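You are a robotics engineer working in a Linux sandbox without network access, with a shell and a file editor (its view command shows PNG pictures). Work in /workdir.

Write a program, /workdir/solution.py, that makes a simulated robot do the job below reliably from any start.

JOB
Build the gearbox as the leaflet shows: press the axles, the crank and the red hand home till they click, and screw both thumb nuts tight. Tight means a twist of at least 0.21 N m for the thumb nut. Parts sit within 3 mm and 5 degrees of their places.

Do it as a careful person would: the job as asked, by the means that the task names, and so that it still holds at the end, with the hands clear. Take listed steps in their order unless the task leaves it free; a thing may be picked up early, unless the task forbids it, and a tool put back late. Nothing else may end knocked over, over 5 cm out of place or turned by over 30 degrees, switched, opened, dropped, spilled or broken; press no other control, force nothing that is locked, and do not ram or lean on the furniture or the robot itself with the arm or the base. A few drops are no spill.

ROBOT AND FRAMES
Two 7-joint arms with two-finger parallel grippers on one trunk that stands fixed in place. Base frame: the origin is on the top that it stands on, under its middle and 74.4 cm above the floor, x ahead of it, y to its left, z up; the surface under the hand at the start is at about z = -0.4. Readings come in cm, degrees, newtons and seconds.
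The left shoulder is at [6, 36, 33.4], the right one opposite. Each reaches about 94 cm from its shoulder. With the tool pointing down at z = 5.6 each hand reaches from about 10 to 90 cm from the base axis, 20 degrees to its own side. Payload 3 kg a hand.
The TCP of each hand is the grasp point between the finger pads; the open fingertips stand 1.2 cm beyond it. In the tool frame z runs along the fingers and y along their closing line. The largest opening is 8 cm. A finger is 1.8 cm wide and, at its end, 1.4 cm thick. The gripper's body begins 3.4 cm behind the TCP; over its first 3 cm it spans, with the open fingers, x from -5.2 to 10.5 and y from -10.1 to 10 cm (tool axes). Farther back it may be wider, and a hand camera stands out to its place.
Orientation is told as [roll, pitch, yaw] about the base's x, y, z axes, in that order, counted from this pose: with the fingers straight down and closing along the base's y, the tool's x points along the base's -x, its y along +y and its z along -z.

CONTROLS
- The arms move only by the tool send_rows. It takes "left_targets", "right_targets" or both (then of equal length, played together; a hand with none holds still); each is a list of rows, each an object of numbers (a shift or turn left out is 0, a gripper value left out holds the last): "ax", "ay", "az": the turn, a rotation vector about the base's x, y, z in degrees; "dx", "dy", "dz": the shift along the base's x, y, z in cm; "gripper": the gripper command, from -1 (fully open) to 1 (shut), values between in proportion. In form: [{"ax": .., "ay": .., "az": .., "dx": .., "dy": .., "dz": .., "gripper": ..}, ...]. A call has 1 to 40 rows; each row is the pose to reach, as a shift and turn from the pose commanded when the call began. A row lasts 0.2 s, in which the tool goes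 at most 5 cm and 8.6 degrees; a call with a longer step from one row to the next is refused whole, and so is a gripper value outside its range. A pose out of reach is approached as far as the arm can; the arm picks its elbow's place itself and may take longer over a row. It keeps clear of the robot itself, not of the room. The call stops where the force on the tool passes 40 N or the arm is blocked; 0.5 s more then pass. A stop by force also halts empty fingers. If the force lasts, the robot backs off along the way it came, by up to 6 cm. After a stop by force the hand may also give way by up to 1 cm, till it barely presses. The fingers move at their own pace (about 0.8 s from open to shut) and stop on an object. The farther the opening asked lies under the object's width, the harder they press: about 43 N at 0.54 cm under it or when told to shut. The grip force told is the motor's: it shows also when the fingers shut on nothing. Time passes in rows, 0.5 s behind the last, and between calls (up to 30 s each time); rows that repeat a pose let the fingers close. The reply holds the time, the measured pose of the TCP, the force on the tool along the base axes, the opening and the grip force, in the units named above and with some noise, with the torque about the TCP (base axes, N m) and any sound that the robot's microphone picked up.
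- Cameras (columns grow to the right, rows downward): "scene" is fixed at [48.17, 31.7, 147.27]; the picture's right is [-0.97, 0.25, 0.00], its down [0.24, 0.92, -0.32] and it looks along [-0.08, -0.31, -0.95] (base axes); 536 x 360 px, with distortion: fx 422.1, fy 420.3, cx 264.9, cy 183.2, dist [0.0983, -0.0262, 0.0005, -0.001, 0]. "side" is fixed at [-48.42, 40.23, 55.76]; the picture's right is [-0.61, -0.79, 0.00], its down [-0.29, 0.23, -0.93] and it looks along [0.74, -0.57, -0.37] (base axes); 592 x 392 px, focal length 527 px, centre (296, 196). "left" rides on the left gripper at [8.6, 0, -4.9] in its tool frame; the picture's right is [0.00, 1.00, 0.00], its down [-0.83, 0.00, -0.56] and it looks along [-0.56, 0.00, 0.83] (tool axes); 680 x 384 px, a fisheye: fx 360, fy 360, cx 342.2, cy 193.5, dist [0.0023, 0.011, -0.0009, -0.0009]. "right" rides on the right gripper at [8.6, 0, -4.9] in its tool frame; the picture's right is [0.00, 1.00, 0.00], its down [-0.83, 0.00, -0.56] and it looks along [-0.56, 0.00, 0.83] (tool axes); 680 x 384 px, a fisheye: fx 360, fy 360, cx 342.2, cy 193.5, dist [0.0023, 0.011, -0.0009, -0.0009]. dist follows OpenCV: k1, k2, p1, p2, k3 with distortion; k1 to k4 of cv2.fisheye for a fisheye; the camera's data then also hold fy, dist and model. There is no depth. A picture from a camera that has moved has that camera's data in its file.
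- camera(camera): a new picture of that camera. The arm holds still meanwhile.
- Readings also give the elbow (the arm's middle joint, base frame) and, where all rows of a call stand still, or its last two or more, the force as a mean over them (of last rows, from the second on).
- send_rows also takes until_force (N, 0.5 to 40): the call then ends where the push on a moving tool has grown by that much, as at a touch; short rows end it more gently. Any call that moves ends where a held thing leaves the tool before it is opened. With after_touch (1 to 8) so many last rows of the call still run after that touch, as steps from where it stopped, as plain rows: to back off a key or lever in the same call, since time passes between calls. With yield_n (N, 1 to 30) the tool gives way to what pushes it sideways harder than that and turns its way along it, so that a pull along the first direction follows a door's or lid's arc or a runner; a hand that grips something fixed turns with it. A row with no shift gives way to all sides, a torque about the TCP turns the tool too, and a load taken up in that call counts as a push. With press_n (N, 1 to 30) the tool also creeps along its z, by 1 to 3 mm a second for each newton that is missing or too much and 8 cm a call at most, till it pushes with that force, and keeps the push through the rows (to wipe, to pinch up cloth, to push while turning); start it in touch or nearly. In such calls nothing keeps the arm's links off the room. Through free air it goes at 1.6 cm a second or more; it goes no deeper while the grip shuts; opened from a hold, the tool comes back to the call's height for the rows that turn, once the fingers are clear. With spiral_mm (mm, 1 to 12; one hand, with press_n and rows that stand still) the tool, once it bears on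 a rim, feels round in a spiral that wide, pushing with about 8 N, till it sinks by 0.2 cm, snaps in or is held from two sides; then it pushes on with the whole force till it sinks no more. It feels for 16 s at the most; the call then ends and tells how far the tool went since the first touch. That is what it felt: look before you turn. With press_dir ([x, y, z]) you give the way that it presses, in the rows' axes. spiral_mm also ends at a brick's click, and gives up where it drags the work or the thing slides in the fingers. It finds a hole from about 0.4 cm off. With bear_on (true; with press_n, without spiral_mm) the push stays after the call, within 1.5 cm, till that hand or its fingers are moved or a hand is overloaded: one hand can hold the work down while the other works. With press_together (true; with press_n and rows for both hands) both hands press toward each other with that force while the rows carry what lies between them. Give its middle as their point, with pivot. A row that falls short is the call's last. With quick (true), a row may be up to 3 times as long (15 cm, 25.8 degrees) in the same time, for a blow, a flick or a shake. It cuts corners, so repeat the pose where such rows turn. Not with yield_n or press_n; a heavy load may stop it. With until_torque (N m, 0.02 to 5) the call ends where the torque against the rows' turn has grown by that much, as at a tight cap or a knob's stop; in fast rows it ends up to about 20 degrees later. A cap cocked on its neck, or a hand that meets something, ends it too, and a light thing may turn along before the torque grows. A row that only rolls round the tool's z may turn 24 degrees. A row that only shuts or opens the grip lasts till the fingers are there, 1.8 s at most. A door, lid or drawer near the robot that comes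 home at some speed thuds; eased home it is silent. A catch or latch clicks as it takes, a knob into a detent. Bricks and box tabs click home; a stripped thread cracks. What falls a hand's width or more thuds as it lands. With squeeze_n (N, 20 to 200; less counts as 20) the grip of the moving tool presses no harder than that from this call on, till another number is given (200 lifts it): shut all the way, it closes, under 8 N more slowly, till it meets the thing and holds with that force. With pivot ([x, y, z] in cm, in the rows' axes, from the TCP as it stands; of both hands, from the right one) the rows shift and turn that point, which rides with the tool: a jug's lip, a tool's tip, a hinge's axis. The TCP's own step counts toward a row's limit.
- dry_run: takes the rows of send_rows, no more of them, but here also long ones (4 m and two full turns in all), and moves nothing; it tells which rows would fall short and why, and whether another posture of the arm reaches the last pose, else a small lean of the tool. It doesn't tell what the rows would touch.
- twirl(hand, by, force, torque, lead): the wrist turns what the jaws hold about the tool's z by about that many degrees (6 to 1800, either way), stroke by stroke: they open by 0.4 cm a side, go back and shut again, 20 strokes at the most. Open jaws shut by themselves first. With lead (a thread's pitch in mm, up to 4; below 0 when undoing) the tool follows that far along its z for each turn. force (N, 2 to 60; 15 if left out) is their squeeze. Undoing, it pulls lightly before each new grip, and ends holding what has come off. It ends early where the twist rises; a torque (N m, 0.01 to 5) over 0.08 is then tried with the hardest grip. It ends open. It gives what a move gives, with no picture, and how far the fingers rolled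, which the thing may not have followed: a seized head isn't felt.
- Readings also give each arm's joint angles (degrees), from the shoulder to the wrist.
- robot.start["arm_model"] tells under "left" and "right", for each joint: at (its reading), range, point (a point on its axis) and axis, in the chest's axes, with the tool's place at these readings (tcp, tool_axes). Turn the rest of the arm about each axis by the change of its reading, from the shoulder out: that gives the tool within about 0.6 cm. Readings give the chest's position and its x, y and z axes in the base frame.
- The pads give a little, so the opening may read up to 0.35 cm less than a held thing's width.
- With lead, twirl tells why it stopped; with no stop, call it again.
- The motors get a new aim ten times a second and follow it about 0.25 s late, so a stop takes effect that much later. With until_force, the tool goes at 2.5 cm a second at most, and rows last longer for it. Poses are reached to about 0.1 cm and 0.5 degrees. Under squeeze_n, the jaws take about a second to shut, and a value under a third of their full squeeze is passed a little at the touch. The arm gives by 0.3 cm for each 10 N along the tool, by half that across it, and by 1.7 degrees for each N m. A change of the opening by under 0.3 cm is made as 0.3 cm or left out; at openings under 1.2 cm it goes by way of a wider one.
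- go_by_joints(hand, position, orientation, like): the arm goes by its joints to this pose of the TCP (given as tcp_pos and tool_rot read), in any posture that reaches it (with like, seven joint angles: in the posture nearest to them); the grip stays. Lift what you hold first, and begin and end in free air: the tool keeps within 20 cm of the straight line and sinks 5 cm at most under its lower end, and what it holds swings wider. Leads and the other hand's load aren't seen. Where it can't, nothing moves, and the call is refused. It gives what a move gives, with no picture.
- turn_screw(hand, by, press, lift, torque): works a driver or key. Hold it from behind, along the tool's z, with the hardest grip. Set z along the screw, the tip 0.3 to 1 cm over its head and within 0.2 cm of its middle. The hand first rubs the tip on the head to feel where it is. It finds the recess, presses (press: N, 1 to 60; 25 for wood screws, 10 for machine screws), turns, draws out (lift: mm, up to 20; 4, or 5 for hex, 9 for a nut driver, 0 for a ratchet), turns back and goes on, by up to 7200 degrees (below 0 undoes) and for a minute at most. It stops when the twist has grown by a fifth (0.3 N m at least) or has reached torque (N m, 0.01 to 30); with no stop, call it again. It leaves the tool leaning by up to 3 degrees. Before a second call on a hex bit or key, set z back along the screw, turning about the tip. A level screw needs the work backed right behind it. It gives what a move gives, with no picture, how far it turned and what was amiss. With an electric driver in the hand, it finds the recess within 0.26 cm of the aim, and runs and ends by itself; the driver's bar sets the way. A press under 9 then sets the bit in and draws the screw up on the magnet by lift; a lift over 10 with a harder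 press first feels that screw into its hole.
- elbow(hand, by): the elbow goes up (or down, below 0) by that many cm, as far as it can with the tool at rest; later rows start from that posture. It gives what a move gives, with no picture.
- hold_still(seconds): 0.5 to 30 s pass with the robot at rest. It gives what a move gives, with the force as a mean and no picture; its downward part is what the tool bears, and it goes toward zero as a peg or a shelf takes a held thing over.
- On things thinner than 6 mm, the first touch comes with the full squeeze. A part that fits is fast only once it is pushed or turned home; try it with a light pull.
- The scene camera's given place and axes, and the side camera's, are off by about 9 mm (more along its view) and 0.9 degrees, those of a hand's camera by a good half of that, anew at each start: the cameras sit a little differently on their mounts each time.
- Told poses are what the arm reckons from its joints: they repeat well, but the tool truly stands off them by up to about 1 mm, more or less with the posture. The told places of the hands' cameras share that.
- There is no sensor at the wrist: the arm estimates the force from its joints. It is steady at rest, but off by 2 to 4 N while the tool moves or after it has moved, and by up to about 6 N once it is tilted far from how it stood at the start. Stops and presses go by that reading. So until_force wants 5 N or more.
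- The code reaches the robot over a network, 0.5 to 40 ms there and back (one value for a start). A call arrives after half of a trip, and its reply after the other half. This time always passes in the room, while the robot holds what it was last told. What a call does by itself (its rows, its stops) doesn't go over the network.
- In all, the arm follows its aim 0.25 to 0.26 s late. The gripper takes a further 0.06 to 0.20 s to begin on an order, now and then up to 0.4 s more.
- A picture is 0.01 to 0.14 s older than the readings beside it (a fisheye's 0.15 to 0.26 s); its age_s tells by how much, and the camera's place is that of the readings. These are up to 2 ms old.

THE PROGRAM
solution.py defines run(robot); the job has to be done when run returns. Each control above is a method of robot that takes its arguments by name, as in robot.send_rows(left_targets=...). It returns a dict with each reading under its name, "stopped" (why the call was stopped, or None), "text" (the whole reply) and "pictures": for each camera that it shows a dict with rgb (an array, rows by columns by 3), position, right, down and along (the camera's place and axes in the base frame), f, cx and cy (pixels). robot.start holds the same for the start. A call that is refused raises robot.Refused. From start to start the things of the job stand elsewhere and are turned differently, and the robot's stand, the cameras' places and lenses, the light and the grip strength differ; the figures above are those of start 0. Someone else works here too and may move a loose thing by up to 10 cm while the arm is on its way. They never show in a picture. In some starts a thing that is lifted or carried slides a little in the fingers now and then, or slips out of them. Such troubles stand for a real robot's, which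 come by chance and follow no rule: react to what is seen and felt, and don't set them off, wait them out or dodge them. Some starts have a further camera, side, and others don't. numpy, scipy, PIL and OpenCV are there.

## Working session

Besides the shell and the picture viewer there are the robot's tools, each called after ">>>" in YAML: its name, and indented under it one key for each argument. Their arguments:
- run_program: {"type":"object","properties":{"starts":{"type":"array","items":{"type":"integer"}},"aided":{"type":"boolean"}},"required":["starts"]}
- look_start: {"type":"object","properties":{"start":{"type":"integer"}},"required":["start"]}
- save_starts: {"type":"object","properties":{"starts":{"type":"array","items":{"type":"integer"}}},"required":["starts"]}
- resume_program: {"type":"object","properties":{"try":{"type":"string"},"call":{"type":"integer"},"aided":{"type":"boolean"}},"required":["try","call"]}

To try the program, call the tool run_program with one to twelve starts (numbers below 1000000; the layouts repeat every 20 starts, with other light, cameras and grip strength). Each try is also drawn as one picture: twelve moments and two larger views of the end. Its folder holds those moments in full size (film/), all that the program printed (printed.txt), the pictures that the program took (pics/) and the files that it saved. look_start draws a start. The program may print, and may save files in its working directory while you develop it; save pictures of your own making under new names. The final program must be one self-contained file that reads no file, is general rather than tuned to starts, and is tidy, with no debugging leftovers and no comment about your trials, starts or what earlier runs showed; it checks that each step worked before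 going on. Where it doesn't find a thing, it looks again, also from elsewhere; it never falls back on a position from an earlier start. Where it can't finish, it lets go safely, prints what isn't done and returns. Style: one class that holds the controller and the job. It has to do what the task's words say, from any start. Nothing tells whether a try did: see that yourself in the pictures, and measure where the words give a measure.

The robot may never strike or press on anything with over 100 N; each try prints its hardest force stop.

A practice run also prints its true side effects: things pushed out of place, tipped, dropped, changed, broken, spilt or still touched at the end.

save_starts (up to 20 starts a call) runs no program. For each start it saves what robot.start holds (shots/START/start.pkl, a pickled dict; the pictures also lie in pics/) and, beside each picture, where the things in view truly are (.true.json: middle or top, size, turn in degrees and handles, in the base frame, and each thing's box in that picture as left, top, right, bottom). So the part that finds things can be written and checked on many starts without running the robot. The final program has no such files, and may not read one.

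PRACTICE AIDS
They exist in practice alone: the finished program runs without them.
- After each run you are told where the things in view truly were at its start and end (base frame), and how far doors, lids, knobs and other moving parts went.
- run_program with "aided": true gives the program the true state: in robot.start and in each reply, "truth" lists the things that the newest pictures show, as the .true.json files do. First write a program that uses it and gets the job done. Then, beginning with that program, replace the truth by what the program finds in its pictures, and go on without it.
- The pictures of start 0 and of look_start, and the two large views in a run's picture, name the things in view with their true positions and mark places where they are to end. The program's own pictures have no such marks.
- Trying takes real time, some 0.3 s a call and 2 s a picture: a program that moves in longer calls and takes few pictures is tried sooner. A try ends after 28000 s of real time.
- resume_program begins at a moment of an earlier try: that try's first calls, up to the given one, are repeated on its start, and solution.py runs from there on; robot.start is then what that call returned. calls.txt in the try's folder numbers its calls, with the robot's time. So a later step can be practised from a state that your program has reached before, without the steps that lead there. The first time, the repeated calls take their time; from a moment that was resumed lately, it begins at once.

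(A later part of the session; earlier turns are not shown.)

>>> run_program:
  starts: [0,1,2,3,4,5,6,7,8,10,11,12]
  aided: true

```text
start 0: the program ran to its end; ended at 77 s after 65 calls; force stops 0; side effects: none; picture: runs/010_start0/film.png
truly, at the start (base frame, cm): gearbox base middle [25.8, -18.6, 5.0], turned -89.0 degrees; short brass collar middle [8.0, -50.9, 0.1], turned 122.0 degrees; short brass collar middle [24.2, -38.6, 0.1], turned -50.0 degrees; medium brass collar middle [46.3, -52.8, 0.7], turned 154.0 degrees; tall brass collar middle [22.3, -49.0, 1.2], turned 32.0 degrees; input pinion middle [13.9, -24.0, 3.1], turned -5.0 degrees; double gear middle [38.4, -61.4, 1.8], turned -18.0 degrees; double gear middle [52.9, 24.9, 1.2], turned -179.0 degrees; output gear middle [14.6, -65.0, 2.3], turned 40.0 degrees; pillar sleeve middle [42.7, 25.3, 2.3], turned -112.0 degrees; pillar sleeve middle [34.8, -16.2, 2.3], turned 81.0 degrees; wooden bridge middle [42.3, -17.0, 0.1], turned -85.0 degrees; scale ring middle [59.6, -46.7, 0.1], turned -3.0 degrees; steel axle middle [29.8, 15.4, 4.0], turned -147.0 degrees; steel axle middle [32.0, 12.1, 4.0], turned -147.0 degrees; steel axle middle [34.2, 8.7, 4.0], turned -147.0 degrees
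truly, at the end (base frame, cm): gearbox base middle [25.8, -18.6, 5.0], turned -89.0 degrees; short brass collar middle [8.0, -50.9, 0.1], turned 122.0 degrees; short brass collar middle [24.2, -38.6, 0.1], turned -50.0 degrees; medium brass collar middle [46.3, -52.8, 0.7], turned 154.0 degrees; tall brass collar middle [22.3, -49.0, 1.2], turned 32.0 degrees; input pinion middle [13.9, -24.0, 3.1], turned -5.0 degrees; double gear middle [38.4, -61.4, 1.8], turned -18.0 degrees; double gear middle [52.9, 24.9, 1.2], turned -179.0 degrees; output gear middle [14.6, -65.0, 2.3], turned 40.0 degrees; pillar sleeve middle [42.7, 25.3, 2.3], turned -112.0 degrees; pillar sleeve middle [34.8, -16.2, 2.3], turned 81.0 degrees; wooden bridge middle [42.3, -17.0, 0.1], turned -85.0 degrees; scale ring middle [59.6, -46.7, 0.1], turned -3.0 degrees; steel axle middle [29.8, 15.4, 4.0], turned -147.0 degrees; steel axle middle [32.0, 12.1, 4.0], turned -147.0 degrees; steel axle middle [34.2, 8.7, 4.0], turned -147.0 degrees

start 1: the program ran to its end; ended at 74 s after 64 calls; force stops 0; side effects: none; picture: runs/010_start1/film.png
truly, at the start (base frame, cm): gearbox base middle [27.7, 32.7, 4.9], turned -94.0 degrees; short brass collar middle [18.1, -7.3, 0.0], turned 37.0 degrees; short brass collar middle [42.3, -11.7, 0.0], turned 104.0 degrees; medium brass collar middle [33.7, 5.7, 0.6], turned 151.0 degrees; tall brass collar middle [15.4, 3.7, 1.1], turned -176.0 degrees; input pinion middle [34.0, 58.4, 3.0], turned 165.0 degrees; double gear middle [11.7, 23.1, 1.7], turned 70.0 degrees; double gear middle [35.3, 77.5, 1.1], turned 23.0 degrees; output gear middle [41.9, 4.4, 2.2], turned -87.0 degrees; pillar sleeve middle [46.3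, 35.0, 2.2], turned 85.0 degrees; pillar sleeve middle [9.8, 14.4, 2.2], turned 174.0 degrees; wooden bridge middle [39.5, 26.5, 0.0], turned -93.0 degrees; scale ring middle [28.0, -7.5, 0.0], turned 2.0 degrees; steel axle middle [23.6, 67.6, 3.9], turned -167.0 degrees; steel axle middle [24.5, 63.7, 3.9], turned -167.0 degrees; steel axle middle [25.4, 59.8, 3.9], turned -167.0 degrees
truly, at the end (base frame, cm): gearbox base middle [27.7, 32.7, 4.9], turned -94.0 degrees; short brass collar middle [18.1, -7.3, 0.0], turned 37.0 degrees; short brass collar middle [42.3, -11.7, 0.0], turned 104.0 degrees; medium brass collar middle [33.7, 5.7, 0.6], turned 151.0 degrees; tall brass collar middle [15.4, 3.7, 1.1], turned -176.0 degrees; input pinion middle [34.0, 58.4, 3.0], turned 165.0 degrees; double gear middle [11.7, 23.1, 1.7], turned 70.0 degrees; double gear middle [35.3, 77.5, 1.1], turned 23.0 degrees; output gear middle [41.9, 4.4, 2.2], turned -87.0 degrees; pillar sleeve middle [46.3, 35.0, 2.2], turned 85.0 degrees; pillar sleeve middle [9.8, 14.4, 2.2], turned 174.0 degrees; wooden bridge middle [39.5, 26.5, 0.0], turned -93.0 degrees; scale ring middle [28.0, -7.5, 0.0], turned 2.0 degrees; steel axle middle [23.6, 67.6, 3.9], turned -167.0 degrees; steel axle middle [24.5, 63.7, 3.9], turned -167.0 degrees; steel axle middle [25.4, 59.8, 3.9], turned -167.0 degrees

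start 2: the program ran to its end; ended at 76 s after 64 calls; force stops 0; side effects: none; picture: runs/010_start2/film.png
truly, at the start (base frame, cm): gearbox base middle [26.7, -31.2, 5.0], turned -109.0 degrees; short brass collar middle [44.2, -45.8, 0.1], turned 85.0 degrees; short brass collar middle [59.0, -52.9, 0.1], turned 158.0 degrees; medium brass collar middle [45.0, -41.4, 0.6], turned 14.0 degrees; tall brass collar middle [32.8, -62.7, 1.2], turned -60.0 degrees; input pinion middle [26.9, -0.8, 3.0], turned 46.0 degrees; double gear middle [18.7, -63.2, 1.7], turned 48.0 degrees; double gear middle [47.4, 5.2, 1.2], turned 88.0 degrees; output gear middle [38.6, -76.9, 2.2], turned -134.0 degrees; pillar sleeve middle [52.7, -34.0, 2.2], turned -114.0 degrees; pillar sleeve middle [46.6, -56.4, 2.2], turned 135.0 degrees; wooden bridge middle [42.8, -21.9, 0.1], turned -91.0 degrees; scale ring middle [34.9, -54.0, 0.0], turned 145.0 degrees; steel axle middle [17.5, 1.5, 3.9], turned -176.0 degrees; steel axle middle [17.8, -2.5, 3.9], turned -176.0 degrees; steel axle middle [18.0, -6.5, 3.9], turned -176.0 degrees
truly, at the end (base frame, cm): gearbox base middle [26.7, -31.2, 5.0], turned -109.0 degrees; short brass collar middle [44.2, -45.8, 0.1], turned 85.0 degrees; short brass collar middle [59.0, -52.9, 0.1], turned 158.0 degrees; medium brass collar middle [45.0, -41.4, 0.6], turned 14.0 degrees; tall brass collar middle [32.8, -62.7, 1.2], turned -60.0 degrees; input pinion middle [26.9, -0.8, 3.0], turned 46.0 degrees; double gear middle [18.7, -63.2, 1.7], turned 48.0 degrees; double gear middle [47.4, 5.2, 1.2], turned 88.0 degrees; output gear middle [38.6, -76.9, 2.2], turned -134.0 degrees; pillar sleeve middle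 [52.7, -34.0, 2.2], turned -114.0 degrees; pillar sleeve middle [46.6, -56.4, 2.2], turned 135.0 degrees; wooden bridge middle [42.8, -21.9, 0.1], turned -91.0 degrees; scale ring middle [34.9, -54.0, 0.0], turned 145.0 degrees; steel axle middle [17.5, 1.5, 3.9], turned -176.0 degrees; steel axle middle [17.8, -2.5, 3.9], turned -176.0 degrees; steel axle middle [18.0, -6.5, 3.9], turned -176.0 degrees

start 3: the program ran to its end; ended at 68 s after 58 calls; force stops 0; side effects: none; picture: runs/010_start3/film.png
truly, at the start (base frame, cm): gearbox base middle [30.6, 15.5, 5.4], turned -90.0 degrees; short brass collar middle [27.1, -5.3, 0.5], turned 91.0 degrees; short brass collar middle [31.8, -12.1, 0.5], turned -19.0 degrees; medium brass collar middle [15.0, 15.3, 1.0], turned 174.0 degrees; tall brass collar middle [35.9, -34.9, 1.6], turned -66.0 degrees; input pinion middle [52.6, 29.9, 3.4], turned -142.0 degrees; double gear middle [40.0, -13.2, 2.1], turned 19.0 degrees; double gear middle [7.1, 52.0, 1.6], turned -153.0 degrees; output gear middle [46.1, -24.4, 2.6], turned 13.0 degrees; pillar sleeve middle [48.9, 46.9, 2.6], turned 0.0 degrees; pillar sleeve middle [38.9, 13.7, 2.6], turned -69.0 degrees; wooden bridge middle [43.9, 19.5, 0.5], turned -91.0 degrees; scale ring middle [54.8, -12.8, 0.4], turned 128.0 degrees; steel axle middle [27.1, 50.5, 4.3], turned -177.0 degrees; steel axle middle [27.2, 46.5, 4.3], turned -177.0 degrees; steel axle middle [27.4, 42.5, 4.3], turned -177.0 degrees
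truly, at the end (base frame, cm): gearbox base middle [30.6, 15.5, 5.4], turned -90.0 degrees; short brass collar middle [27.1, -5.3, 0.5], turned 91.0 degrees; short brass collar middle [31.8, -12.1, 0.5], turned -19.0 degrees; medium brass collar middle [15.0, 15.3, 1.0], turned 174.0 degrees; tall brass collar middle [35.9, -34.9, 1.6], turned -66.0 degrees; input pinion middle [52.6, 29.9, 3.4], turned -142.0 degrees; double gear middle [40.0, -13.2, 2.1], turned 19.0 degrees; double gear middle [7.1, 52.0, 1.6], turned -153.0 degrees; output gear middle [46.1, -24.4, 2.6], turned 13.0 degrees; pillar sleeve middle [48.9, 46.9, 2.6], turned 0.0 degrees; pillar sleeve middle [38.9, 13.7, 2.6], turned -69.0 degrees; wooden bridge middle [43.9, 19.5, 0.5], turned -91.0 degrees; scale ring middle [54.8, -12.8, 0.4], turned 128.0 degrees; steel axle middle [27.1, 50.5, 4.3], turned -177.0 degrees; steel axle middle [27.2, 46.5, 4.3], turned -177.0 degrees; steel axle middle [27.4, 42.5, 4.3], turned -177.0 degrees

start 4: the program ran to its end; ended at 66 s after 58 calls; force stops 0; side effects: none; picture: runs/010_start4/film.png
truly, at the start (base frame, cm): gearbox base middle [29.8, 17.0, 4.4], turned 77.0 degrees; short brass collar middle [20.5, -31.4, -0.5], turned -161.0 degrees; short brass collar middle [48.2, -7.8, -0.5], turned -118.0 degrees; medium brass collar middle [33.2, -29.4, 0.1], turned 142.0 degrees; tall brass collar middle [32.5, -7.6, 0.6], turned -2.0 degrees; input pinion middle [50.5, 16.6, 2.5], turned 115.0 degrees; double gear middle [22.4, -8.2, 1.2], turned 47.0 degrees; double gear middle [28.0, 48.8, 0.6], turned 65.0 degrees; output gear middle [11.7, -23.5, 1.7], turned -120.0 degrees; pillar sleeve middle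 [54.3, 55.3, 1.7], turned -96.0 degrees; pillar sleeve middle [36.9, -16.3, 1.7], turned -117.0 degrees; wooden bridge middle [42.1, 13.3, -0.5], turned -96.0 degrees; scale ring middle [44.7, -22.2, -0.5], turned -10.0 degrees; steel axle middle [40.1, 49.7, 3.4], turned 168.0 degrees; steel axle middle [39.3, 45.8, 3.4], turned 168.0 degrees; steel axle middle [38.5, 41.8, 3.4], turned 168.0 degrees
truly, at the end (base frame, cm): gearbox base middle [29.8, 17.0, 4.4], turned 77.0 degrees; short brass collar middle [20.5, -31.4, -0.5], turned -161.0 degrees; short brass collar middle [48.2, -7.8, -0.5], turned -118.0 degrees; medium brass collar middle [33.2, -29.4, 0.1], turned 142.0 degrees; tall brass collar middle [32.5, -7.6, 0.6], turned -2.0 degrees; input pinion middle [50.5, 16.6, 2.5], turned 115.0 degrees; double gear middle [22.4, -8.2, 1.2], turned 47.0 degrees; double gear middle [28.0, 48.8, 0.6], turned 65.0 degrees; output gear middle [11.7, -23.5, 1.7], turned -120.0 degrees; pillar sleeve middle [54.3, 55.3, 1.7], turned -96.0 degrees; pillar sleeve middle [36.9, -16.3, 1.7], turned -117.0 degrees; wooden bridge middle [42.1, 13.3, -0.5], turned -96.0 degrees; scale ring middle [44.7, -22.2, -0.5], turned -10.0 degrees; steel axle middle [40.1, 49.7, 3.4], turned 168.0 degrees; steel axle middle [39.3, 45.8, 3.4], turned 168.0 degrees; steel axle middle [38.5, 41.8, 3.4], turned 168.0 degrees

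start 5: the program ran to its end; ended at 74 s after 62 calls; force stops 0; side effects: none; picture: runs/010_start5/film.png
truly, at the start (base frame, cm): gearbox base middle [32.2, 21.3, 4.8], turned -97.0 degrees; short brass collar middle [33.5, -16.3, -0.1], turned 73.0 degrees; short brass collar middle [20.8, 26.0, -0.1], turned 25.0 degrees; medium brass collar middle [59.3, 7.0, 0.4], turned -9.0 degrees; tall brass collar middle [9.4, 20.1, 1.0], turned -91.0 degrees; input pinion middle [30.8, 70.8, 2.8], turned -78.0 degrees; double gear middle [29.7, -2.3, 1.5], turned -81.0 degrees; double gear middle [38.7, 60.5, 1.0], turned -52.0 degrees; output gear middle [10.4, -10.5, 2.0], turned -178.0 degrees; pillar sleeve middle [51.1, 57.9, 2.1], turned -26.0 degrees; pillar sleeve middle [21.5, -15.4, 2.1], turned -165.0 degrees; wooden bridge middle [45.5, 23.5, -0.1], turned -94.0 degrees; scale ring middle [47.0, -11.0, -0.2], turned 14.0 degrees; steel axle middle [14.2, 64.5, 3.7], turned -146.0 degrees; steel axle middle [16.4, 61.2, 3.7], turned -146.0 degrees; steel axle middle [18.6, 57.9, 3.7], turned -146.0 degrees
truly, at the end (base frame, cm): gearbox base middle [32.2, 21.3, 4.8], turned -97.0 degrees; short brass collar middle [33.5, -16.3, -0.1], turned 73.0 degrees; short brass collar middle [20.8, 26.0, -0.1], turned 25.0 degrees; medium brass collar middle [59.3, 7.0, 0.4], turned -9.0 degrees; tall brass collar middle [9.4, 20.1, 1.0], turned -91.0 degrees; input pinion middle [30.8, 70.8, 2.8], turned -78.0 degrees; double gear middle [29.7, -2.3, 1.5], turned -81.0 degrees; double gear middle [38.7, 60.5, 1.0], turned -52.0 degrees; output gear middle [10.4, -10.5, 2.0], turned -178.0 degrees; pillar sleeve middle [51.1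, 57.9, 2.1], turned -26.0 degrees; pillar sleeve middle [21.5, -15.4, 2.1], turned -165.0 degrees; wooden bridge middle [45.5, 23.5, -0.1], turned -94.0 degrees; scale ring middle [47.0, -11.0, -0.2], turned 14.0 degrees; steel axle middle [14.2, 64.5, 3.7], turned -146.0 degrees; steel axle middle [16.4, 61.2, 3.7], turned -146.0 degrees; steel axle middle [18.6, 57.9, 3.7], turned -146.0 degrees

start 6: the program ran to its end; ended at 72 s after 59 calls; force stops 0; side effects: none; picture: runs/010_start6/film.png
truly, at the start (base frame, cm): gearbox base middle [19.6, 12.1, 5.4], turned -118.0 degrees; short brass collar middle [38.1, -25.6, 0.5], turned -90.0 degrees; short brass collar middle [42.9, -19.9, 0.5], turned 76.0 degrees; medium brass collar middle [38.0, 10.9, 1.0], turned 25.0 degrees; tall brass collar middle [49.2, -30.2, 1.6], turned 88.0 degrees; input pinion middle [55.2, 49.9, 3.4], turned 165.0 degrees; double gear middle [8.1, -19.8, 2.1], turned 163.0 degrees; double gear middle [33.9, 65.1, 1.6], turned -68.0 degrees; output gear middle [41.5, -12.9, 2.6], turned -102.0 degrees; pillar sleeve middle [56.2, 59.0, 2.6], turned -168.0 degrees; pillar sleeve middle [36.7, -3.7, 2.6], turned 35.0 degrees; wooden bridge middle [44.8, 20.8, 0.5], turned -93.0 degrees; scale ring middle [53.1, -14.5, 0.4], turned 15.0 degrees; steel axle middle [30.1, 48.1, 4.3], turned 160.0 degrees; steel axle middle [28.8, 44.4, 4.3], turned 160.0 degrees; steel axle middle [27.4, 40.6, 4.3], turned 160.0 degrees
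truly, at the end (base frame, cm): gearbox base middle [19.6, 12.1, 5.4], turned -118.0 degrees; short brass collar middle [38.1, -25.6, 0.5], turned -90.0 degrees; short brass collar middle [42.9, -19.9, 0.5], turned 76.0 degrees; medium brass collar middle [38.0, 10.9, 1.0], turned 25.0 degrees; tall brass collar middle [49.2, -30.2, 1.6], turned 88.0 degrees; input pinion middle [55.2, 49.9, 3.4], turned 165.0 degrees; double gear middle [8.1, -19.8, 2.1], turned 163.0 degrees; double gear middle [33.9, 65.1, 1.6], turned -68.0 degrees; output gear middle [41.5, -12.9, 2.6], turned -102.0 degrees; pillar sleeve middle [56.2, 59.0, 2.6], turned -168.0 degrees; pillar sleeve middle [36.7, -3.7, 2.6], turned 35.0 degrees; wooden bridge middle [44.8, 20.8, 0.5], turned -93.0 degrees; scale ring middle [53.1, -14.5, 0.4], turned 15.0 degrees; steel axle middle [30.1, 48.1, 4.3], turned 160.0 degrees; steel axle middle [28.8, 44.4, 4.3], turned 160.0 degrees; steel axle middle [27.4, 40.6, 4.3], turned 160.0 degrees

start 7: the program ran to its end; ended at 70 s after 58 calls; force stops 0; side effects: none; picture: runs/010_start7/film.png
truly, at the start (base frame, cm): gearbox base middle [29.2, 21.2, 4.9], turned -81.0 degrees; short brass collar middle [13.4, -21.5, 0.0], turned 66.0 degrees; short brass collar middle [17.5, -11.2, 0.0], turned 35.0 degrees; medium brass collar middle [47.9, -9.4, 0.6], turned 106.0 degrees; tall brass collar middle [29.9, -17.3, 1.1], turned 20.0 degrees; input pinion middle [25.1, 62.2, 3.0], turned 40.0 degrees; double gear middle [12.5, 13.3, 1.7], turned 141.0 degrees; double gear middle [12.1, 47.3, 1.1], turned -78.0 degrees; output gear middle [31.4, -5.2, 2.2], turned 25.0 degrees; pillar sleeve middle [46.3,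 22.6, 2.2], turned -2.0 degrees; pillar sleeve middle [50.3, 7.8, 2.2], turned -138.0 degrees; wooden bridge middle [39.2, 21.3, 0.0], turned -88.0 degrees; scale ring middle [41.5, -3.3, 0.0], turned 41.0 degrees; steel axle middle [25.6, 54.4, 3.9], turned -170.0 degrees; steel axle middle [26.3, 50.5, 3.9], turned -170.0 degrees; steel axle middle [27.0, 46.5, 3.9], turned -170.0 degrees
truly, at the end (base frame, cm): gearbox base middle [29.2, 21.2, 4.9], turned -81.0 degrees; short brass collar middle [13.4, -21.5, 0.0], turned 66.0 degrees; short brass collar middle [17.5, -11.2, 0.0], turned 35.0 degrees; medium brass collar middle [47.9, -9.4, 0.6], turned 106.0 degrees; tall brass collar middle [29.9, -17.3, 1.1], turned 20.0 degrees; input pinion middle [25.1, 62.2, 3.0], turned 40.0 degrees; double gear middle [12.5, 13.3, 1.7], turned 141.0 degrees; double gear middle [12.1, 47.3, 1.1], turned -78.0 degrees; output gear middle [31.4, -5.2, 2.2], turned 25.0 degrees; pillar sleeve middle [46.3, 22.6, 2.2], turned -2.0 degrees; pillar sleeve middle [50.3, 7.8, 2.2], turned -138.0 degrees; wooden bridge middle [39.2, 21.3, 0.0], turned -88.0 degrees; scale ring middle [41.5, -3.3, 0.0], turned 41.0 degrees; steel axle middle [25.6, 54.4, 3.9], turned -170.0 degrees; steel axle middle [26.3, 50.5, 3.9], turned -170.0 degrees; steel axle middle [27.0, 46.5, 3.9], turned -170.0 degrees

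start 8: the program ran to its end; ended at 70 s after 59 calls; force stops 0; side effects: none; picture: runs/010_start8/film.png
truly, at the start (base frame, cm): gearbox base middle [30.5, 22.8, 4.6], turned -86.0 degrees; short brass collar middle [46.6, 22.4, -0.3], turned 160.0 degrees; short brass collar middle [39.2, -6.3, -0.3], turned 17.0 degrees; medium brass collar middle [27.2, -30.8, 0.3], turned -151.0 degrees; tall brass collar middle [21.5, 11.6, 0.8], turned 9.0 degrees; input pinion middle [5.2, 55.0, 2.7], turned -116.0 degrees; double gear middle [37.5, -15.9, 1.4], turned -140.0 degrees; double gear middle [42.8, 53.8, 0.8], turned -94.0 degrees; output gear middle [16.4, -12.8, 1.9], turned 85.0 degrees; pillar sleeve middle [50.4, 37.1, 1.9], turned 77.0 degrees; pillar sleeve middle [24.3, -13.3, 1.9], turned -163.0 degrees; wooden bridge middle [41.5, 21.5, -0.3], turned -87.0 degrees; scale ring middle [52.1, -7.4, -0.3], turned 164.0 degrees; steel axle middle [28.1, 55.6, 3.6], turned -167.0 degrees; steel axle middle [28.9, 51.7, 3.6], turned -167.0 degrees; steel axle middle [29.8, 47.8, 3.6], turned -167.0 degrees
truly, at the end (base frame, cm): gearbox base middle [30.5, 22.8, 4.6], turned -86.0 degrees; short brass collar middle [46.6, 22.4, -0.3], turned 160.0 degrees; short brass collar middle [39.2, -6.3, -0.3], turned 17.0 degrees; medium brass collar middle [27.2, -30.8, 0.3], turned -151.0 degrees; tall brass collar middle [21.5, 11.6, 0.8], turned 9.0 degrees; input pinion middle [5.2, 55.0, 2.7], turned -116.0 degrees; double gear middle [37.5, -15.9, 1.4], turned -140.0 degrees; double gear middle [42.8, 53.8, 0.8], turned -94.0 degrees; output gear middle [16.4, -12.8, 1.9], turned 85.0 degrees; pillar sleeve middle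 [50.4, 37.1, 1.9], turned 77.0 degrees; pillar sleeve middle [24.3, -13.3, 1.9], turned -163.0 degrees; wooden bridge middle [41.5, 21.5, -0.3], turned -87.0 degrees; scale ring middle [52.1, -7.4, -0.3], turned 164.0 degrees; steel axle middle [28.1, 55.6, 3.6], turned -167.0 degrees; steel axle middle [28.9, 51.7, 3.6], turned -167.0 degrees; steel axle middle [29.8, 47.8, 3.6], turned -167.0 degrees

start 10: the program ran to its end; ended at 68 s after 58 calls; force stops 0; side effects: none; picture: runs/010_start10/film.png
truly, at the start (base frame, cm): gearbox base middle [31.2, 8.5, 4.6], turned -80.0 degrees; short brass collar middle [32.6, -13.4, -0.3], turned -131.0 degrees; short brass collar middle [17.5, 20.5, -0.3], turned 146.0 degrees; medium brass collar middle [58.5, -25.0, 0.3], turned 107.0 degrees; tall brass collar middle [20.3, 2.8, 0.8], turned 133.0 degrees; input pinion middle [45.9, 26.4, 2.7], turned -102.0 degrees; double gear middle [9.4, 8.7, 1.4], turned -10.0 degrees; double gear middle [42.6, 39.4, 0.8], turned -84.0 degrees; output gear middle [40.4, -36.9, 1.9], turned -12.0 degrees; pillar sleeve middle [53.1, 19.2, 1.9], turned -18.0 degrees; pillar sleeve middle [48.3, -6.8, 1.9], turned 48.0 degrees; wooden bridge middle [41.5, 9.7, -0.3], turned -85.0 degrees; scale ring middle [47.4, -15.6, -0.3], turned -177.0 degrees; steel axle middle [26.3, 47.2, 3.6], turned -161.0 degrees; steel axle middle [27.6, 43.4, 3.6], turned -161.0 degrees; steel axle middle [29.0, 39.6, 3.6], turned -161.0 degrees
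truly, at the end (base frame, cm): gearbox base middle [31.2, 8.5, 4.6], turned -80.0 degrees; short brass collar middle [32.6, -13.4, -0.3], turned -131.0 degrees; short brass collar middle [17.5, 20.5, -0.3], turned 146.0 degrees; medium brass collar middle [58.5, -25.0, 0.3], turned 107.0 degrees; tall brass collar middle [20.3, 2.8, 0.8], turned 133.0 degrees; input pinion middle [45.9, 26.4, 2.7], turned -102.0 degrees; double gear middle [9.4, 8.7, 1.4], turned -10.0 degrees; double gear middle [42.6, 39.4, 0.8], turned -84.0 degrees; output gear middle [40.4, -36.9, 1.9], turned -12.0 degrees; pillar sleeve middle [53.1, 19.2, 1.9], turned -18.0 degrees; pillar sleeve middle [48.3, -6.8, 1.9], turned 48.0 degrees; wooden bridge middle [41.5, 9.7, -0.3], turned -85.0 degrees; scale ring middle [47.4, -15.6, -0.3], turned -177.0 degrees; steel axle middle [26.3, 47.2, 3.6], turned -161.0 degrees; steel axle middle [27.6, 43.4, 3.6], turned -161.0 degrees; steel axle middle [29.0, 39.6, 3.6], turned -161.0 degrees

start 11: the program ran to its end; ended at 69 s after 56 calls; force stops 1, the hardest at 52 N; side effects: none; picture: runs/010_start11/film.png
truly, at the start (base frame, cm): gearbox base middle [25.7, 17.3, 4.9], turned -130.0 degrees; short brass collar middle [13.9, 21.0, 0.0], turned -107.0 degrees; short brass collar middle [8.8, 11.9, 0.0], turned -35.0 degrees; medium brass collar middle [-10.2, -18.3, 0.5], turned -155.0 degrees; tall brass collar middle [6.9, 6.9, 1.1], turned -20.0 degrees; input pinion middle [45.7, 55.4, 2.9], turned -134.0 degrees; double gear middle [12.3, -5.2, 1.6], turned -37.0 degrees; double gear middle [24.5, 40.7, 1.1], turned -88.0 degrees; output gear middle [10.1, -19.1, 2.1], turned 30.0 degrees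; pillar sleeve middle [45.4, 45.5, 2.2], turned -64.0 degrees; pillar sleeve middle [0.2, -21.6, 2.2], turned -143.0 degrees; wooden bridge middle [40.3, 8.0, 0.0], turned -116.0 degrees; scale ring middle [38.8, -22.3, -0.1], turned -145.0 degrees; steel axle middle [52.2, 38.8, 3.8], turned 127.0 degrees; steel axle middle [49.0, 36.4, 3.8], turned 127.0 degrees; steel axle middle [45.8, 34.0, 3.8], turned 127.0 degrees
truly, at the end (base frame, cm): gearbox base middle [25.7, 17.3, 4.9], turned -130.0 degrees; short brass collar middle [13.9, 21.0, 0.0], turned -107.0 degrees; short brass collar middle [8.8, 11.9, 0.0], turned -35.0 degrees; medium brass collar middle [-10.2, -18.3, 0.5], turned -155.0 degrees; tall brass collar middle [6.9, 6.9, 1.1], turned -20.0 degrees; input pinion middle [45.7, 55.4, 2.9], turned -134.0 degrees; double gear middle [12.3, -5.2, 1.6], turned -37.0 degrees; double gear middle [24.5, 40.7, 1.1], turned -88.0 degrees; output gear middle [10.1, -19.1, 2.1], turned 30.0 degrees; pillar sleeve middle [45.4, 45.5, 2.2], turned -64.0 degrees; pillar sleeve middle [0.2, -21.6, 2.2], turned -143.0 degrees; wooden bridge middle [40.3, 8.0, 0.0], turned -116.0 degrees; scale ring middle [38.8, -22.3, -0.1], turned -145.0 degrees; steel axle middle [52.2, 38.8, 3.8], turned 127.0 degrees; steel axle middle [49.0, 36.4, 3.8], turned 127.0 degrees; steel axle middle [45.8, 34.0, 3.8], turned 127.0 degrees

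start 12: the program ran to its end; ended at 76 s after 62 calls; force stops 0; side effects: none; picture: runs/010_start12/film.png
truly, at the start (base frame, cm): gearbox base middle [31.9, 24.2, 4.5], turned -95.0 degrees; short brass collar middle [21.3, 24.3, -0.4], turned 175.0 degrees; short brass collar middle [39.7, 20.4, -0.4], turned -72.0 degrees; medium brass collar middle [20.2, 15.0, 0.1], turned 175.0 degrees; tall brass collar middle [60.0, -5.1, 0.7], turned 31.0 degrees; input pinion middle [7.2, 49.1, 2.5], turned 171.0 degrees; double gear middle [19.6, -14.5, 1.2], turned 69.0 degrees; double gear middle [47.9, 67.8, 0.7], turned -73.0 degrees; output gear middle [6.6, 11.5, 1.7], turned -86.0 degrees; pillar sleeve middle [33.2, 53.2, 1.8], turned 60.0 degrees; pillar sleeve middle [16.7, 27.3, 1.8], turned 103.0 degrees; wooden bridge middle [46.5, 15.3, -0.4], turned 76.0 degrees; scale ring middle [46.1, -11.8, -0.5], turned 14.0 degrees; steel axle middle [28.0, 61.2, 3.4], turned 177.0 degrees; steel axle middle [27.8, 57.2, 3.4], turned 177.0 degrees; steel axle middle [27.5, 53.2, 3.4], turned 177.0 degrees
truly, at the end (base frame, cm): gearbox base middle [31.9, 24.2, 4.5], turned -95.0 degrees; short brass collar middle [21.3, 24.3, -0.4], turned 175.0 degrees; short brass collar middle [39.7, 20.4, -0.4], turned -72.0 degrees; medium brass collar middle [20.2, 15.0, 0.1], turned 175.0 degrees; tall brass collar middle [60.0, -5.1, 0.7], turned 31.0 degrees; input pinion middle [7.2, 49.1, 2.5], turned 171.0 degrees; double gear middle [19.6, -14.5, 1.2], turned 69.0 degrees; double gear middle [47.9, 67.8, 0.7], turned -73.0 degrees; output gear middle [6.6, 11.5, 1.7], turned -86.0 degrees; pillar sleeve middle [33.2, 53.2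, 1.8], turned 60.0 degrees; pillar sleeve middle [16.7, 27.3, 1.8], turned 103.0 degrees; wooden bridge middle [46.5, 15.3, -0.4], turned 76.0 degrees; scale ring middle [46.1, -11.8, -0.5], turned 14.0 degrees; steel axle middle [28.0, 61.2, 3.4], turned 177.0 degrees; steel axle middle [27.8, 57.2, 3.4], turned 177.0 degrees; steel axle middle [27.5, 53.2, 3.4], turned 177.0 degrees
```

>>> run_program:
  starts: [13,14,15,16,17,18,19,29]
  aided: true

```text
start 13: the program ran to its end; ended at 68 s after 58 calls; force stops 0; side effects: none; picture: runs/011_start13/film.png
truly, at the start (base frame, cm): gearbox base middle [19.3, 5.7, 5.2], turned 97.0 degrees; short brass collar middle [42.8, -21.9, 0.3], turned -38.0 degrees; short brass collar middle [48.4, -6.3, 0.3], turned -172.0 degrees; medium brass collar middle [15.6, -26.5, 0.9], turned -122.0 degrees; tall brass collar middle [27.0, -15.3, 1.4], turned -112.0 degrees; input pinion middle [36.5, 40.4, 3.3], turned 78.0 degrees; double gear middle [55.1, -30.5, 2.0], turned 124.0 degrees; double gear middle [57.6, 53.5, 1.4], turned 1.0 degrees; output gear middle [35.0, -18.3, 2.5], turned 7.0 degrees; pillar sleeve middle [23.2, 28.4, 2.5], turned 61.0 degrees; pillar sleeve middle [26.2, -26.0, 2.5], turned 173.0 degrees; wooden bridge middle [41.3, 10.3, 0.3], turned -88.0 degrees; scale ring middle [32.2, 11.7, 0.3], turned -52.0 degrees; steel axle middle [26.3, 49.9, 4.2], turned -173.0 degrees; steel axle middle [26.8, 45.9, 4.2], turned -173.0 degrees; steel axle middle [27.3, 41.9, 4.2], turned -173.0 degrees
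truly, at the end (base frame, cm): gearbox base middle [19.3, 5.7, 5.2], turned 97.0 degrees; short brass collar middle [42.8, -21.9, 0.3], turned -38.0 degrees; short brass collar middle [48.4, -6.3, 0.3], turned -172.0 degrees; medium brass collar middle [15.6, -26.5, 0.9], turned -122.0 degrees; tall brass collar middle [27.0, -15.3, 1.4], turned -112.0 degrees; input pinion middle [36.5, 40.4, 3.3], turned 78.0 degrees; double gear middle [55.1, -30.5, 2.0], turned 124.0 degrees; double gear middle [57.6, 53.5, 1.4], turned 1.0 degrees; output gear middle [35.0, -18.3, 2.5], turned 7.0 degrees; pillar sleeve middle [23.2, 28.4, 2.5], turned 61.0 degrees; pillar sleeve middle [26.2, -26.0, 2.5], turned 173.0 degrees; wooden bridge middle [41.3, 10.3, 0.3], turned -88.0 degrees; scale ring middle [32.2, 11.7, 0.3], turned -52.0 degrees; steel axle middle [26.3, 49.9, 4.2], turned -173.0 degrees; steel axle middle [26.8, 45.9, 4.2], turned -173.0 degrees; steel axle middle [27.3, 41.9, 4.2], turned -173.0 degrees

start 14: the program ran to its end; ended at 80 s after 67 calls; force stops 0; side effects: none; picture: runs/011_start14/film.png
truly, at the start (base frame, cm): gearbox base middle [15.9, 2.1, 5.2], turned -99.0 degrees; short brass collar middle [25.1, -6.1, 0.3], turned -21.0 degrees; short brass collar middle [30.2, -25.7, 0.3], turned 59.0 degrees; medium brass collar middle [47.1, -28.6, 0.8], turned -82.0 degrees; tall brass collar middle [41.0, -33.4, 1.4], turned -15.0 degrees; input pinion middle [34.2, 39.6, 3.2], turned -106.0 degrees; double gear middle [30.1, -40.0, 1.9], turned -43.0 degrees; double gear middle [34.1, 21.4, 1.4], turned 36.0 degrees; output gear middle [1.0, -14.4, 2.4], turned 173.0 degrees; pillar sleeve middle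 [19.1, 46.1, 2.4], turned 9.0 degrees; pillar sleeve middle [37.6, 3.9, 2.4], turned -98.0 degrees; wooden bridge middle [56.5, -15.9, 0.3], turned -159.0 degrees; scale ring middle [20.4, -31.3, 0.2], turned 31.0 degrees; steel axle middle [18.7, 35.2, 4.1], turned 165.0 degrees; steel axle middle [17.7, 31.4, 4.1], turned 165.0 degrees; steel axle middle [16.7, 27.5, 4.1], turned 165.0 degrees
truly, at the end (base frame, cm): gearbox base middle [15.9, 2.1, 5.2], turned -99.0 degrees; short brass collar middle [25.1, -6.1, 0.3], turned -21.0 degrees; short brass collar middle [30.2, -25.7, 0.3], turned 59.0 degrees; medium brass collar middle [47.1, -28.6, 0.8], turned -82.0 degrees; tall brass collar middle [41.0, -33.4, 1.4], turned -15.0 degrees; input pinion middle [34.2, 39.6, 3.2], turned -106.0 degrees; double gear middle [30.1, -40.0, 1.9], turned -43.0 degrees; double gear middle [34.1, 21.4, 1.4], turned 36.0 degrees; output gear middle [1.0, -14.4, 2.4], turned 173.0 degrees; pillar sleeve middle [19.1, 46.1, 2.4], turned 9.0 degrees; pillar sleeve middle [37.6, 3.9, 2.4], turned -98.0 degrees; wooden bridge middle [56.5, -15.9, 0.3], turned -159.0 degrees; scale ring middle [20.4, -31.3, 0.2], turned 31.0 degrees; steel axle middle [18.7, 35.2, 4.1], turned 165.0 degrees; steel axle middle [17.7, 31.4, 4.1], turned 165.0 degrees; steel axle middle [16.7, 27.5, 4.1], turned 165.0 degrees

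start 15: the program ran to its end; ended at 70 s after 58 calls; force stops 0; side effects: none; picture: runs/011_start15/film.png
truly, at the start (base frame, cm): gearbox base middle [25.8, 13.6, 4.6], turned -88.0 degrees; short brass collar middle [0.8, -9.7, -0.3], turned 82.0 degrees; short brass collar middle [26.3, -6.4, -0.3], turned -142.0 degrees; medium brass collar middle [24.1, -31.1, 0.2], turned 84.0 degrees; tall brass collar middle [42.2, -22.6, 0.8], turned 115.0 degrees; input pinion middle [13.0, 21.0, 2.6], turned 158.0 degrees; double gear middle [52.0, -12.2, 1.3], turned 134.0 degrees; double gear middle [17.9, 58.5, 0.8], turned -102.0 degrees; output gear middle [10.7, 3.3, 1.8], turned 20.0 degrees; pillar sleeve middle [45.3, 10.0, 1.8], turned -12.0 degrees; pillar sleeve middle [20.3, -6.5, 1.8], turned -127.0 degrees; wooden bridge middle [39.4, 13.3, -0.3], turned -86.0 degrees; scale ring middle [27.2, -21.1, -0.4], turned -61.0 degrees; steel axle middle [22.3, 46.7, 3.5], turned -178.0 degrees; steel axle middle [22.5, 42.7, 3.5], turned -178.0 degrees; steel axle middle [22.7, 38.7, 3.5], turned -178.0 degrees
truly, at the end (base frame, cm): gearbox base middle [25.8, 13.6, 4.6], turned -88.0 degrees; short brass collar middle [0.8, -9.7, -0.3], turned 82.0 degrees; short brass collar middle [26.3, -6.4, -0.3], turned -142.0 degrees; medium brass collar middle [24.1, -31.1, 0.2], turned 84.0 degrees; tall brass collar middle [42.2, -22.6, 0.8], turned 115.0 degrees; input pinion middle [13.0, 21.0, 2.6], turned 158.0 degrees; double gear middle [52.0, -12.2, 1.3], turned 134.0 degrees; double gear middle [17.9, 58.5, 0.8], turned -102.0 degrees; output gear middle [10.7, 3.3, 1.8], turned 20.0 degrees; pillar sleeve middle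 [45.3, 10.0, 1.8], turned -12.0 degrees; pillar sleeve middle [20.3, -6.5, 1.8], turned -127.0 degrees; wooden bridge middle [39.4, 13.3, -0.3], turned -86.0 degrees; scale ring middle [27.2, -21.1, -0.4], turned -61.0 degrees; steel axle middle [22.3, 46.7, 3.5], turned -178.0 degrees; steel axle middle [22.5, 42.7, 3.5], turned -178.0 degrees; steel axle middle [22.7, 38.7, 3.5], turned -178.0 degrees

start 16: the program ran to its end; ended at 71 s after 62 calls; force stops 0; side effects: none; picture: runs/011_start16/film.png
truly, at the start (base frame, cm): gearbox base middle [29.3, 1.0, 4.6], turned -94.0 degrees; short brass collar middle [12.2, -18.6, -0.3], turned -27.0 degrees; short brass collar middle [15.9, -3.3, -0.3], turned -143.0 degrees; medium brass collar middle [14.4, -28.5, 0.2], turned -51.0 degrees; tall brass collar middle [21.2, -1.0, 0.8], turned -160.0 degrees; input pinion middle [45.7, -7.9, 2.6], turned 31.0 degrees; double gear middle [3.7, -20.4, 1.3], turned 85.0 degrees; double gear middle [53.9, 43.1, 0.8], turned 19.0 degrees; output gear middle [54.0, -21.9, 1.8], turned -151.0 degrees; pillar sleeve middle [52.2, 13.3, 1.8], turned 143.0 degrees; pillar sleeve middle [14.7, 5.3, 1.8], turned -95.0 degrees; wooden bridge middle [38.7, 3.5, -0.3], turned -93.0 degrees; scale ring middle [41.5, -25.0, -0.4], turned 72.0 degrees; steel axle middle [24.6, 38.2, 3.5], turned -171.0 degrees; steel axle middle [25.2, 34.2, 3.5], turned -171.0 degrees; steel axle middle [25.9, 30.3, 3.5], turned -171.0 degrees
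truly, at the end (base frame, cm): gearbox base middle [29.3, 1.0, 4.6], turned -94.0 degrees; short brass collar middle [12.2, -18.6, -0.3], turned -27.0 degrees; short brass collar middle [15.9, -3.3, -0.3], turned -143.0 degrees; medium brass collar middle [14.4, -28.5, 0.2], turned -51.0 degrees; tall brass collar middle [21.2, -1.0, 0.8], turned -160.0 degrees; input pinion middle [45.7, -7.9, 2.6], turned 31.0 degrees; double gear middle [3.7, -20.4, 1.3], turned 85.0 degrees; double gear middle [53.9, 43.1, 0.8], turned 19.0 degrees; output gear middle [54.0, -21.9, 1.8], turned -151.0 degrees; pillar sleeve middle [52.2, 13.3, 1.8], turned 143.0 degrees; pillar sleeve middle [14.7, 5.3, 1.8], turned -95.0 degrees; wooden bridge middle [38.7, 3.5, -0.3], turned -93.0 degrees; scale ring middle [41.5, -25.0, -0.4], turned 72.0 degrees; steel axle middle [24.6, 38.2, 3.5], turned -171.0 degrees; steel axle middle [25.2, 34.2, 3.5], turned -171.0 degrees; steel axle middle [25.9, 30.3, 3.5], turned -171.0 degrees

start 17: the program ran to its end; ended at 66 s after 58 calls; force stops 0; side effects: none; picture: runs/011_start17/film.png
truly, at the start (base frame, cm): gearbox base middle [29.6, 10.8, 4.7], turned -88.0 degrees; short brass collar middle [54.4, -18.8, -0.2], turned -12.0 degrees; short brass collar middle [44.0, -33.5, -0.2], turned 148.0 degrees; medium brass collar middle [17.2, -0.2, 0.3], turned 78.0 degrees; tall brass collar middle [58.3, -22.5, 0.9], turned -174.0 degrees; input pinion middle [18.0, 14.9, 2.7], turned -39.0 degrees; double gear middle [10.3, -10.7, 1.4], turned -156.0 degrees; double gear middle [34.5, 52.8, 0.9], turned -139.0 degrees; output gear middle [29.6, -15.6, 1.9], turned -74.0 degrees; pillar sleeve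 middle [17.4, 8.2, 1.9], turned 143.0 degrees; pillar sleeve middle [44.4, -21.5, 1.9], turned -110.0 degrees; wooden bridge middle [40.3, 11.7, -0.2], turned -89.0 degrees; scale ring middle [25.3, -36.0, -0.3], turned -145.0 degrees; steel axle middle [21.3, 46.9, 3.6], turned -170.0 degrees; steel axle middle [22.0, 42.9, 3.6], turned -170.0 degrees; steel axle middle [22.8, 39.0, 3.6], turned -170.0 degrees
truly, at the end (base frame, cm): gearbox base middle [29.6, 10.8, 4.7], turned -88.0 degrees; short brass collar middle [54.4, -18.8, -0.2], turned -12.0 degrees; short brass collar middle [44.0, -33.5, -0.2], turned 148.0 degrees; medium brass collar middle [17.2, -0.2, 0.3], turned 78.0 degrees; tall brass collar middle [58.3, -22.5, 0.9], turned -174.0 degrees; input pinion middle [18.0, 14.9, 2.7], turned -39.0 degrees; double gear middle [10.3, -10.7, 1.4], turned -156.0 degrees; double gear middle [34.5, 52.8, 0.9], turned -139.0 degrees; output gear middle [29.6, -15.6, 1.9], turned -74.0 degrees; pillar sleeve middle [17.4, 8.2, 1.9], turned 143.0 degrees; pillar sleeve middle [44.4, -21.5, 1.9], turned -110.0 degrees; wooden bridge middle [40.3, 11.7, -0.2], turned -89.0 degrees; scale ring middle [25.3, -36.0, -0.3], turned -145.0 degrees; steel axle middle [21.3, 46.9, 3.6], turned -170.0 degrees; steel axle middle [22.0, 42.9, 3.6], turned -170.0 degrees; steel axle middle [22.8, 39.0, 3.6], turned -170.0 degrees

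start 18: the program ran to its end; ended at 68 s after 61 calls; force stops 0; side effects: none; picture: runs/011_start18/film.png
truly, at the start (base frame, cm): gearbox base middle [28.2, -10.3, 5.3], turned -87.0 degrees; short brass collar middle [19.6, -26.9, 0.4], turned 50.0 degrees; short brass collar middle [39.5, -34.4, 0.4], turned -10.0 degrees; medium brass collar middle [19.1, -55.1, 1.0], turned 98.0 degrees; tall brass collar middle [28.6, -36.4, 1.5], turned 38.0 degrees; input pinion middle [46.6, 4.6, 3.4], turned 110.0 degrees; double gear middle [60.1, -26.7, 2.1], turned 35.0 degrees; double gear middle [11.4, 22.1, 1.5], turned 31.0 degrees; output gear middle [11.2, -15.5, 2.6], turned -5.0 degrees; pillar sleeve middle [16.7, 5.3, 2.6], turned -157.0 degrees; pillar sleeve middle [44.6, -10.6, 2.6], turned 45.0 degrees; wooden bridge middle [37.3, -5.7, 0.4], turned -88.0 degrees; scale ring middle [30.8, -50.4, 0.4], turned -69.0 degrees; steel axle middle [23.4, 25.1, 4.3], turned -177.0 degrees; steel axle middle [23.6, 21.1, 4.3], turned -177.0 degrees; steel axle middle [23.8, 17.1, 4.3], turned -177.0 degrees
truly, at the end (base frame, cm): gearbox base middle [28.2, -10.3, 5.3], turned -87.0 degrees; short brass collar middle [19.6, -26.9, 0.4], turned 50.0 degrees; short brass collar middle [39.5, -34.4, 0.4], turned -10.0 degrees; medium brass collar middle [19.1, -55.1, 1.0], turned 98.0 degrees; tall brass collar middle [28.6, -36.4, 1.5], turned 38.0 degrees; input pinion middle [46.6, 4.6, 3.4], turned 110.0 degrees; double gear middle [60.1, -26.7, 2.1], turned 35.0 degrees; double gear middle [11.4, 22.1, 1.5], turned 31.0 degrees; output gear middle [11.2, -15.5, 2.6], turned -5.0 degrees; pillar sleeve middle [16.7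, 5.3, 2.6], turned -157.0 degrees; pillar sleeve middle [44.6, -10.6, 2.6], turned 45.0 degrees; wooden bridge middle [37.3, -5.7, 0.4], turned -88.0 degrees; scale ring middle [30.8, -50.4, 0.4], turned -69.0 degrees; steel axle middle [23.4, 25.1, 4.3], turned -177.0 degrees; steel axle middle [23.6, 21.1, 4.3], turned -177.0 degrees; steel axle middle [23.8, 17.1, 4.3], turned -177.0 degrees

start 19: the program ran to its end; ended at 69 s after 58 calls; force stops 0; side effects: none; picture: runs/011_start19/film.png
truly, at the start (base frame, cm): gearbox base middle [31.0, 3.9, 4.8], turned 81.0 degrees; short brass collar middle [26.4, -34.9, -0.1], turned -86.0 degrees; short brass collar middle [24.3, -44.3, -0.1], turned 76.0 degrees; medium brass collar middle [14.1, -16.8, 0.5], turned -108.0 degrees; tall brass collar middle [47.7, -31.0, 1.0], turned 85.0 degrees; input pinion middle [36.1, 53.9, 2.9], turned 95.0 degrees; double gear middle [23.0, -19.4, 1.6], turned 100.0 degrees; double gear middle [46.9, 32.6, 1.0], turned 77.0 degrees; output gear middle [58.0, -21.4, 2.1], turned 80.0 degrees; pillar sleeve middle [50.4, 47.1, 2.1], turned -96.0 degrees; pillar sleeve middle [18.4, -30.7, 2.1], turned 155.0 degrees; wooden bridge middle [13.4, 9.8, -0.1], turned 97.0 degrees; scale ring middle [37.0, -25.4, -0.1], turned -172.0 degrees; steel axle middle [28.2, 40.2, 3.8], turned -176.0 degrees; steel axle middle [28.5, 36.2, 3.8], turned -176.0 degrees; steel axle middle [28.8, 32.2, 3.8], turned -176.0 degrees
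truly, at the end (base frame, cm): gearbox base middle [31.0, 3.9, 4.8], turned 81.0 degrees; short brass collar middle [26.4, -34.9, -0.1], turned -86.0 degrees; short brass collar middle [24.3, -44.3, -0.1], turned 76.0 degrees; medium brass collar middle [14.1, -16.8, 0.5], turned -108.0 degrees; tall brass collar middle [47.7, -31.0, 1.0], turned 85.0 degrees; input pinion middle [36.1, 53.9, 2.9], turned 95.0 degrees; double gear middle [23.0, -19.4, 1.6], turned 100.0 degrees; double gear middle [46.9, 32.6, 1.0], turned 77.0 degrees; output gear middle [58.0, -21.4, 2.1], turned 80.0 degrees; pillar sleeve middle [50.4, 47.1, 2.1], turned -96.0 degrees; pillar sleeve middle [18.4, -30.7, 2.1], turned 155.0 degrees; wooden bridge middle [13.4, 9.8, -0.1], turned 97.0 degrees; scale ring middle [37.0, -25.4, -0.1], turned -172.0 degrees; steel axle middle [28.2, 40.2, 3.8], turned -176.0 degrees; steel axle middle [28.5, 36.2, 3.8], turned -176.0 degrees; steel axle middle [28.8, 32.2, 3.8], turned -176.0 degrees

start 29: the simulator could not run this start; take another
```

```bash
cd /workdir; mkdir -p data; for d in runs/01[0-9]* runs/02[0-9]*; do s=${d##*start}; [ -f $d/views.pkl ] && cp $d/views.pkl data/views$s.pkl; echo -n "$s:$(grep -c False $d/printed.txt) "; done; df -h . | tail -1
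```

```text
0:0 1:4 10:3 11:5 12:3 2:1 3:3 4:3 5:3 6:3 7:3 8:3 13:3 14:1 15:3 16:1 17:3 18:2 19:3 runs/02[0-9]*: /dev/vda        252G  2.7G   79G   4% /grep: runs/02[0-9]*/printed.txt: No such file or directory
```

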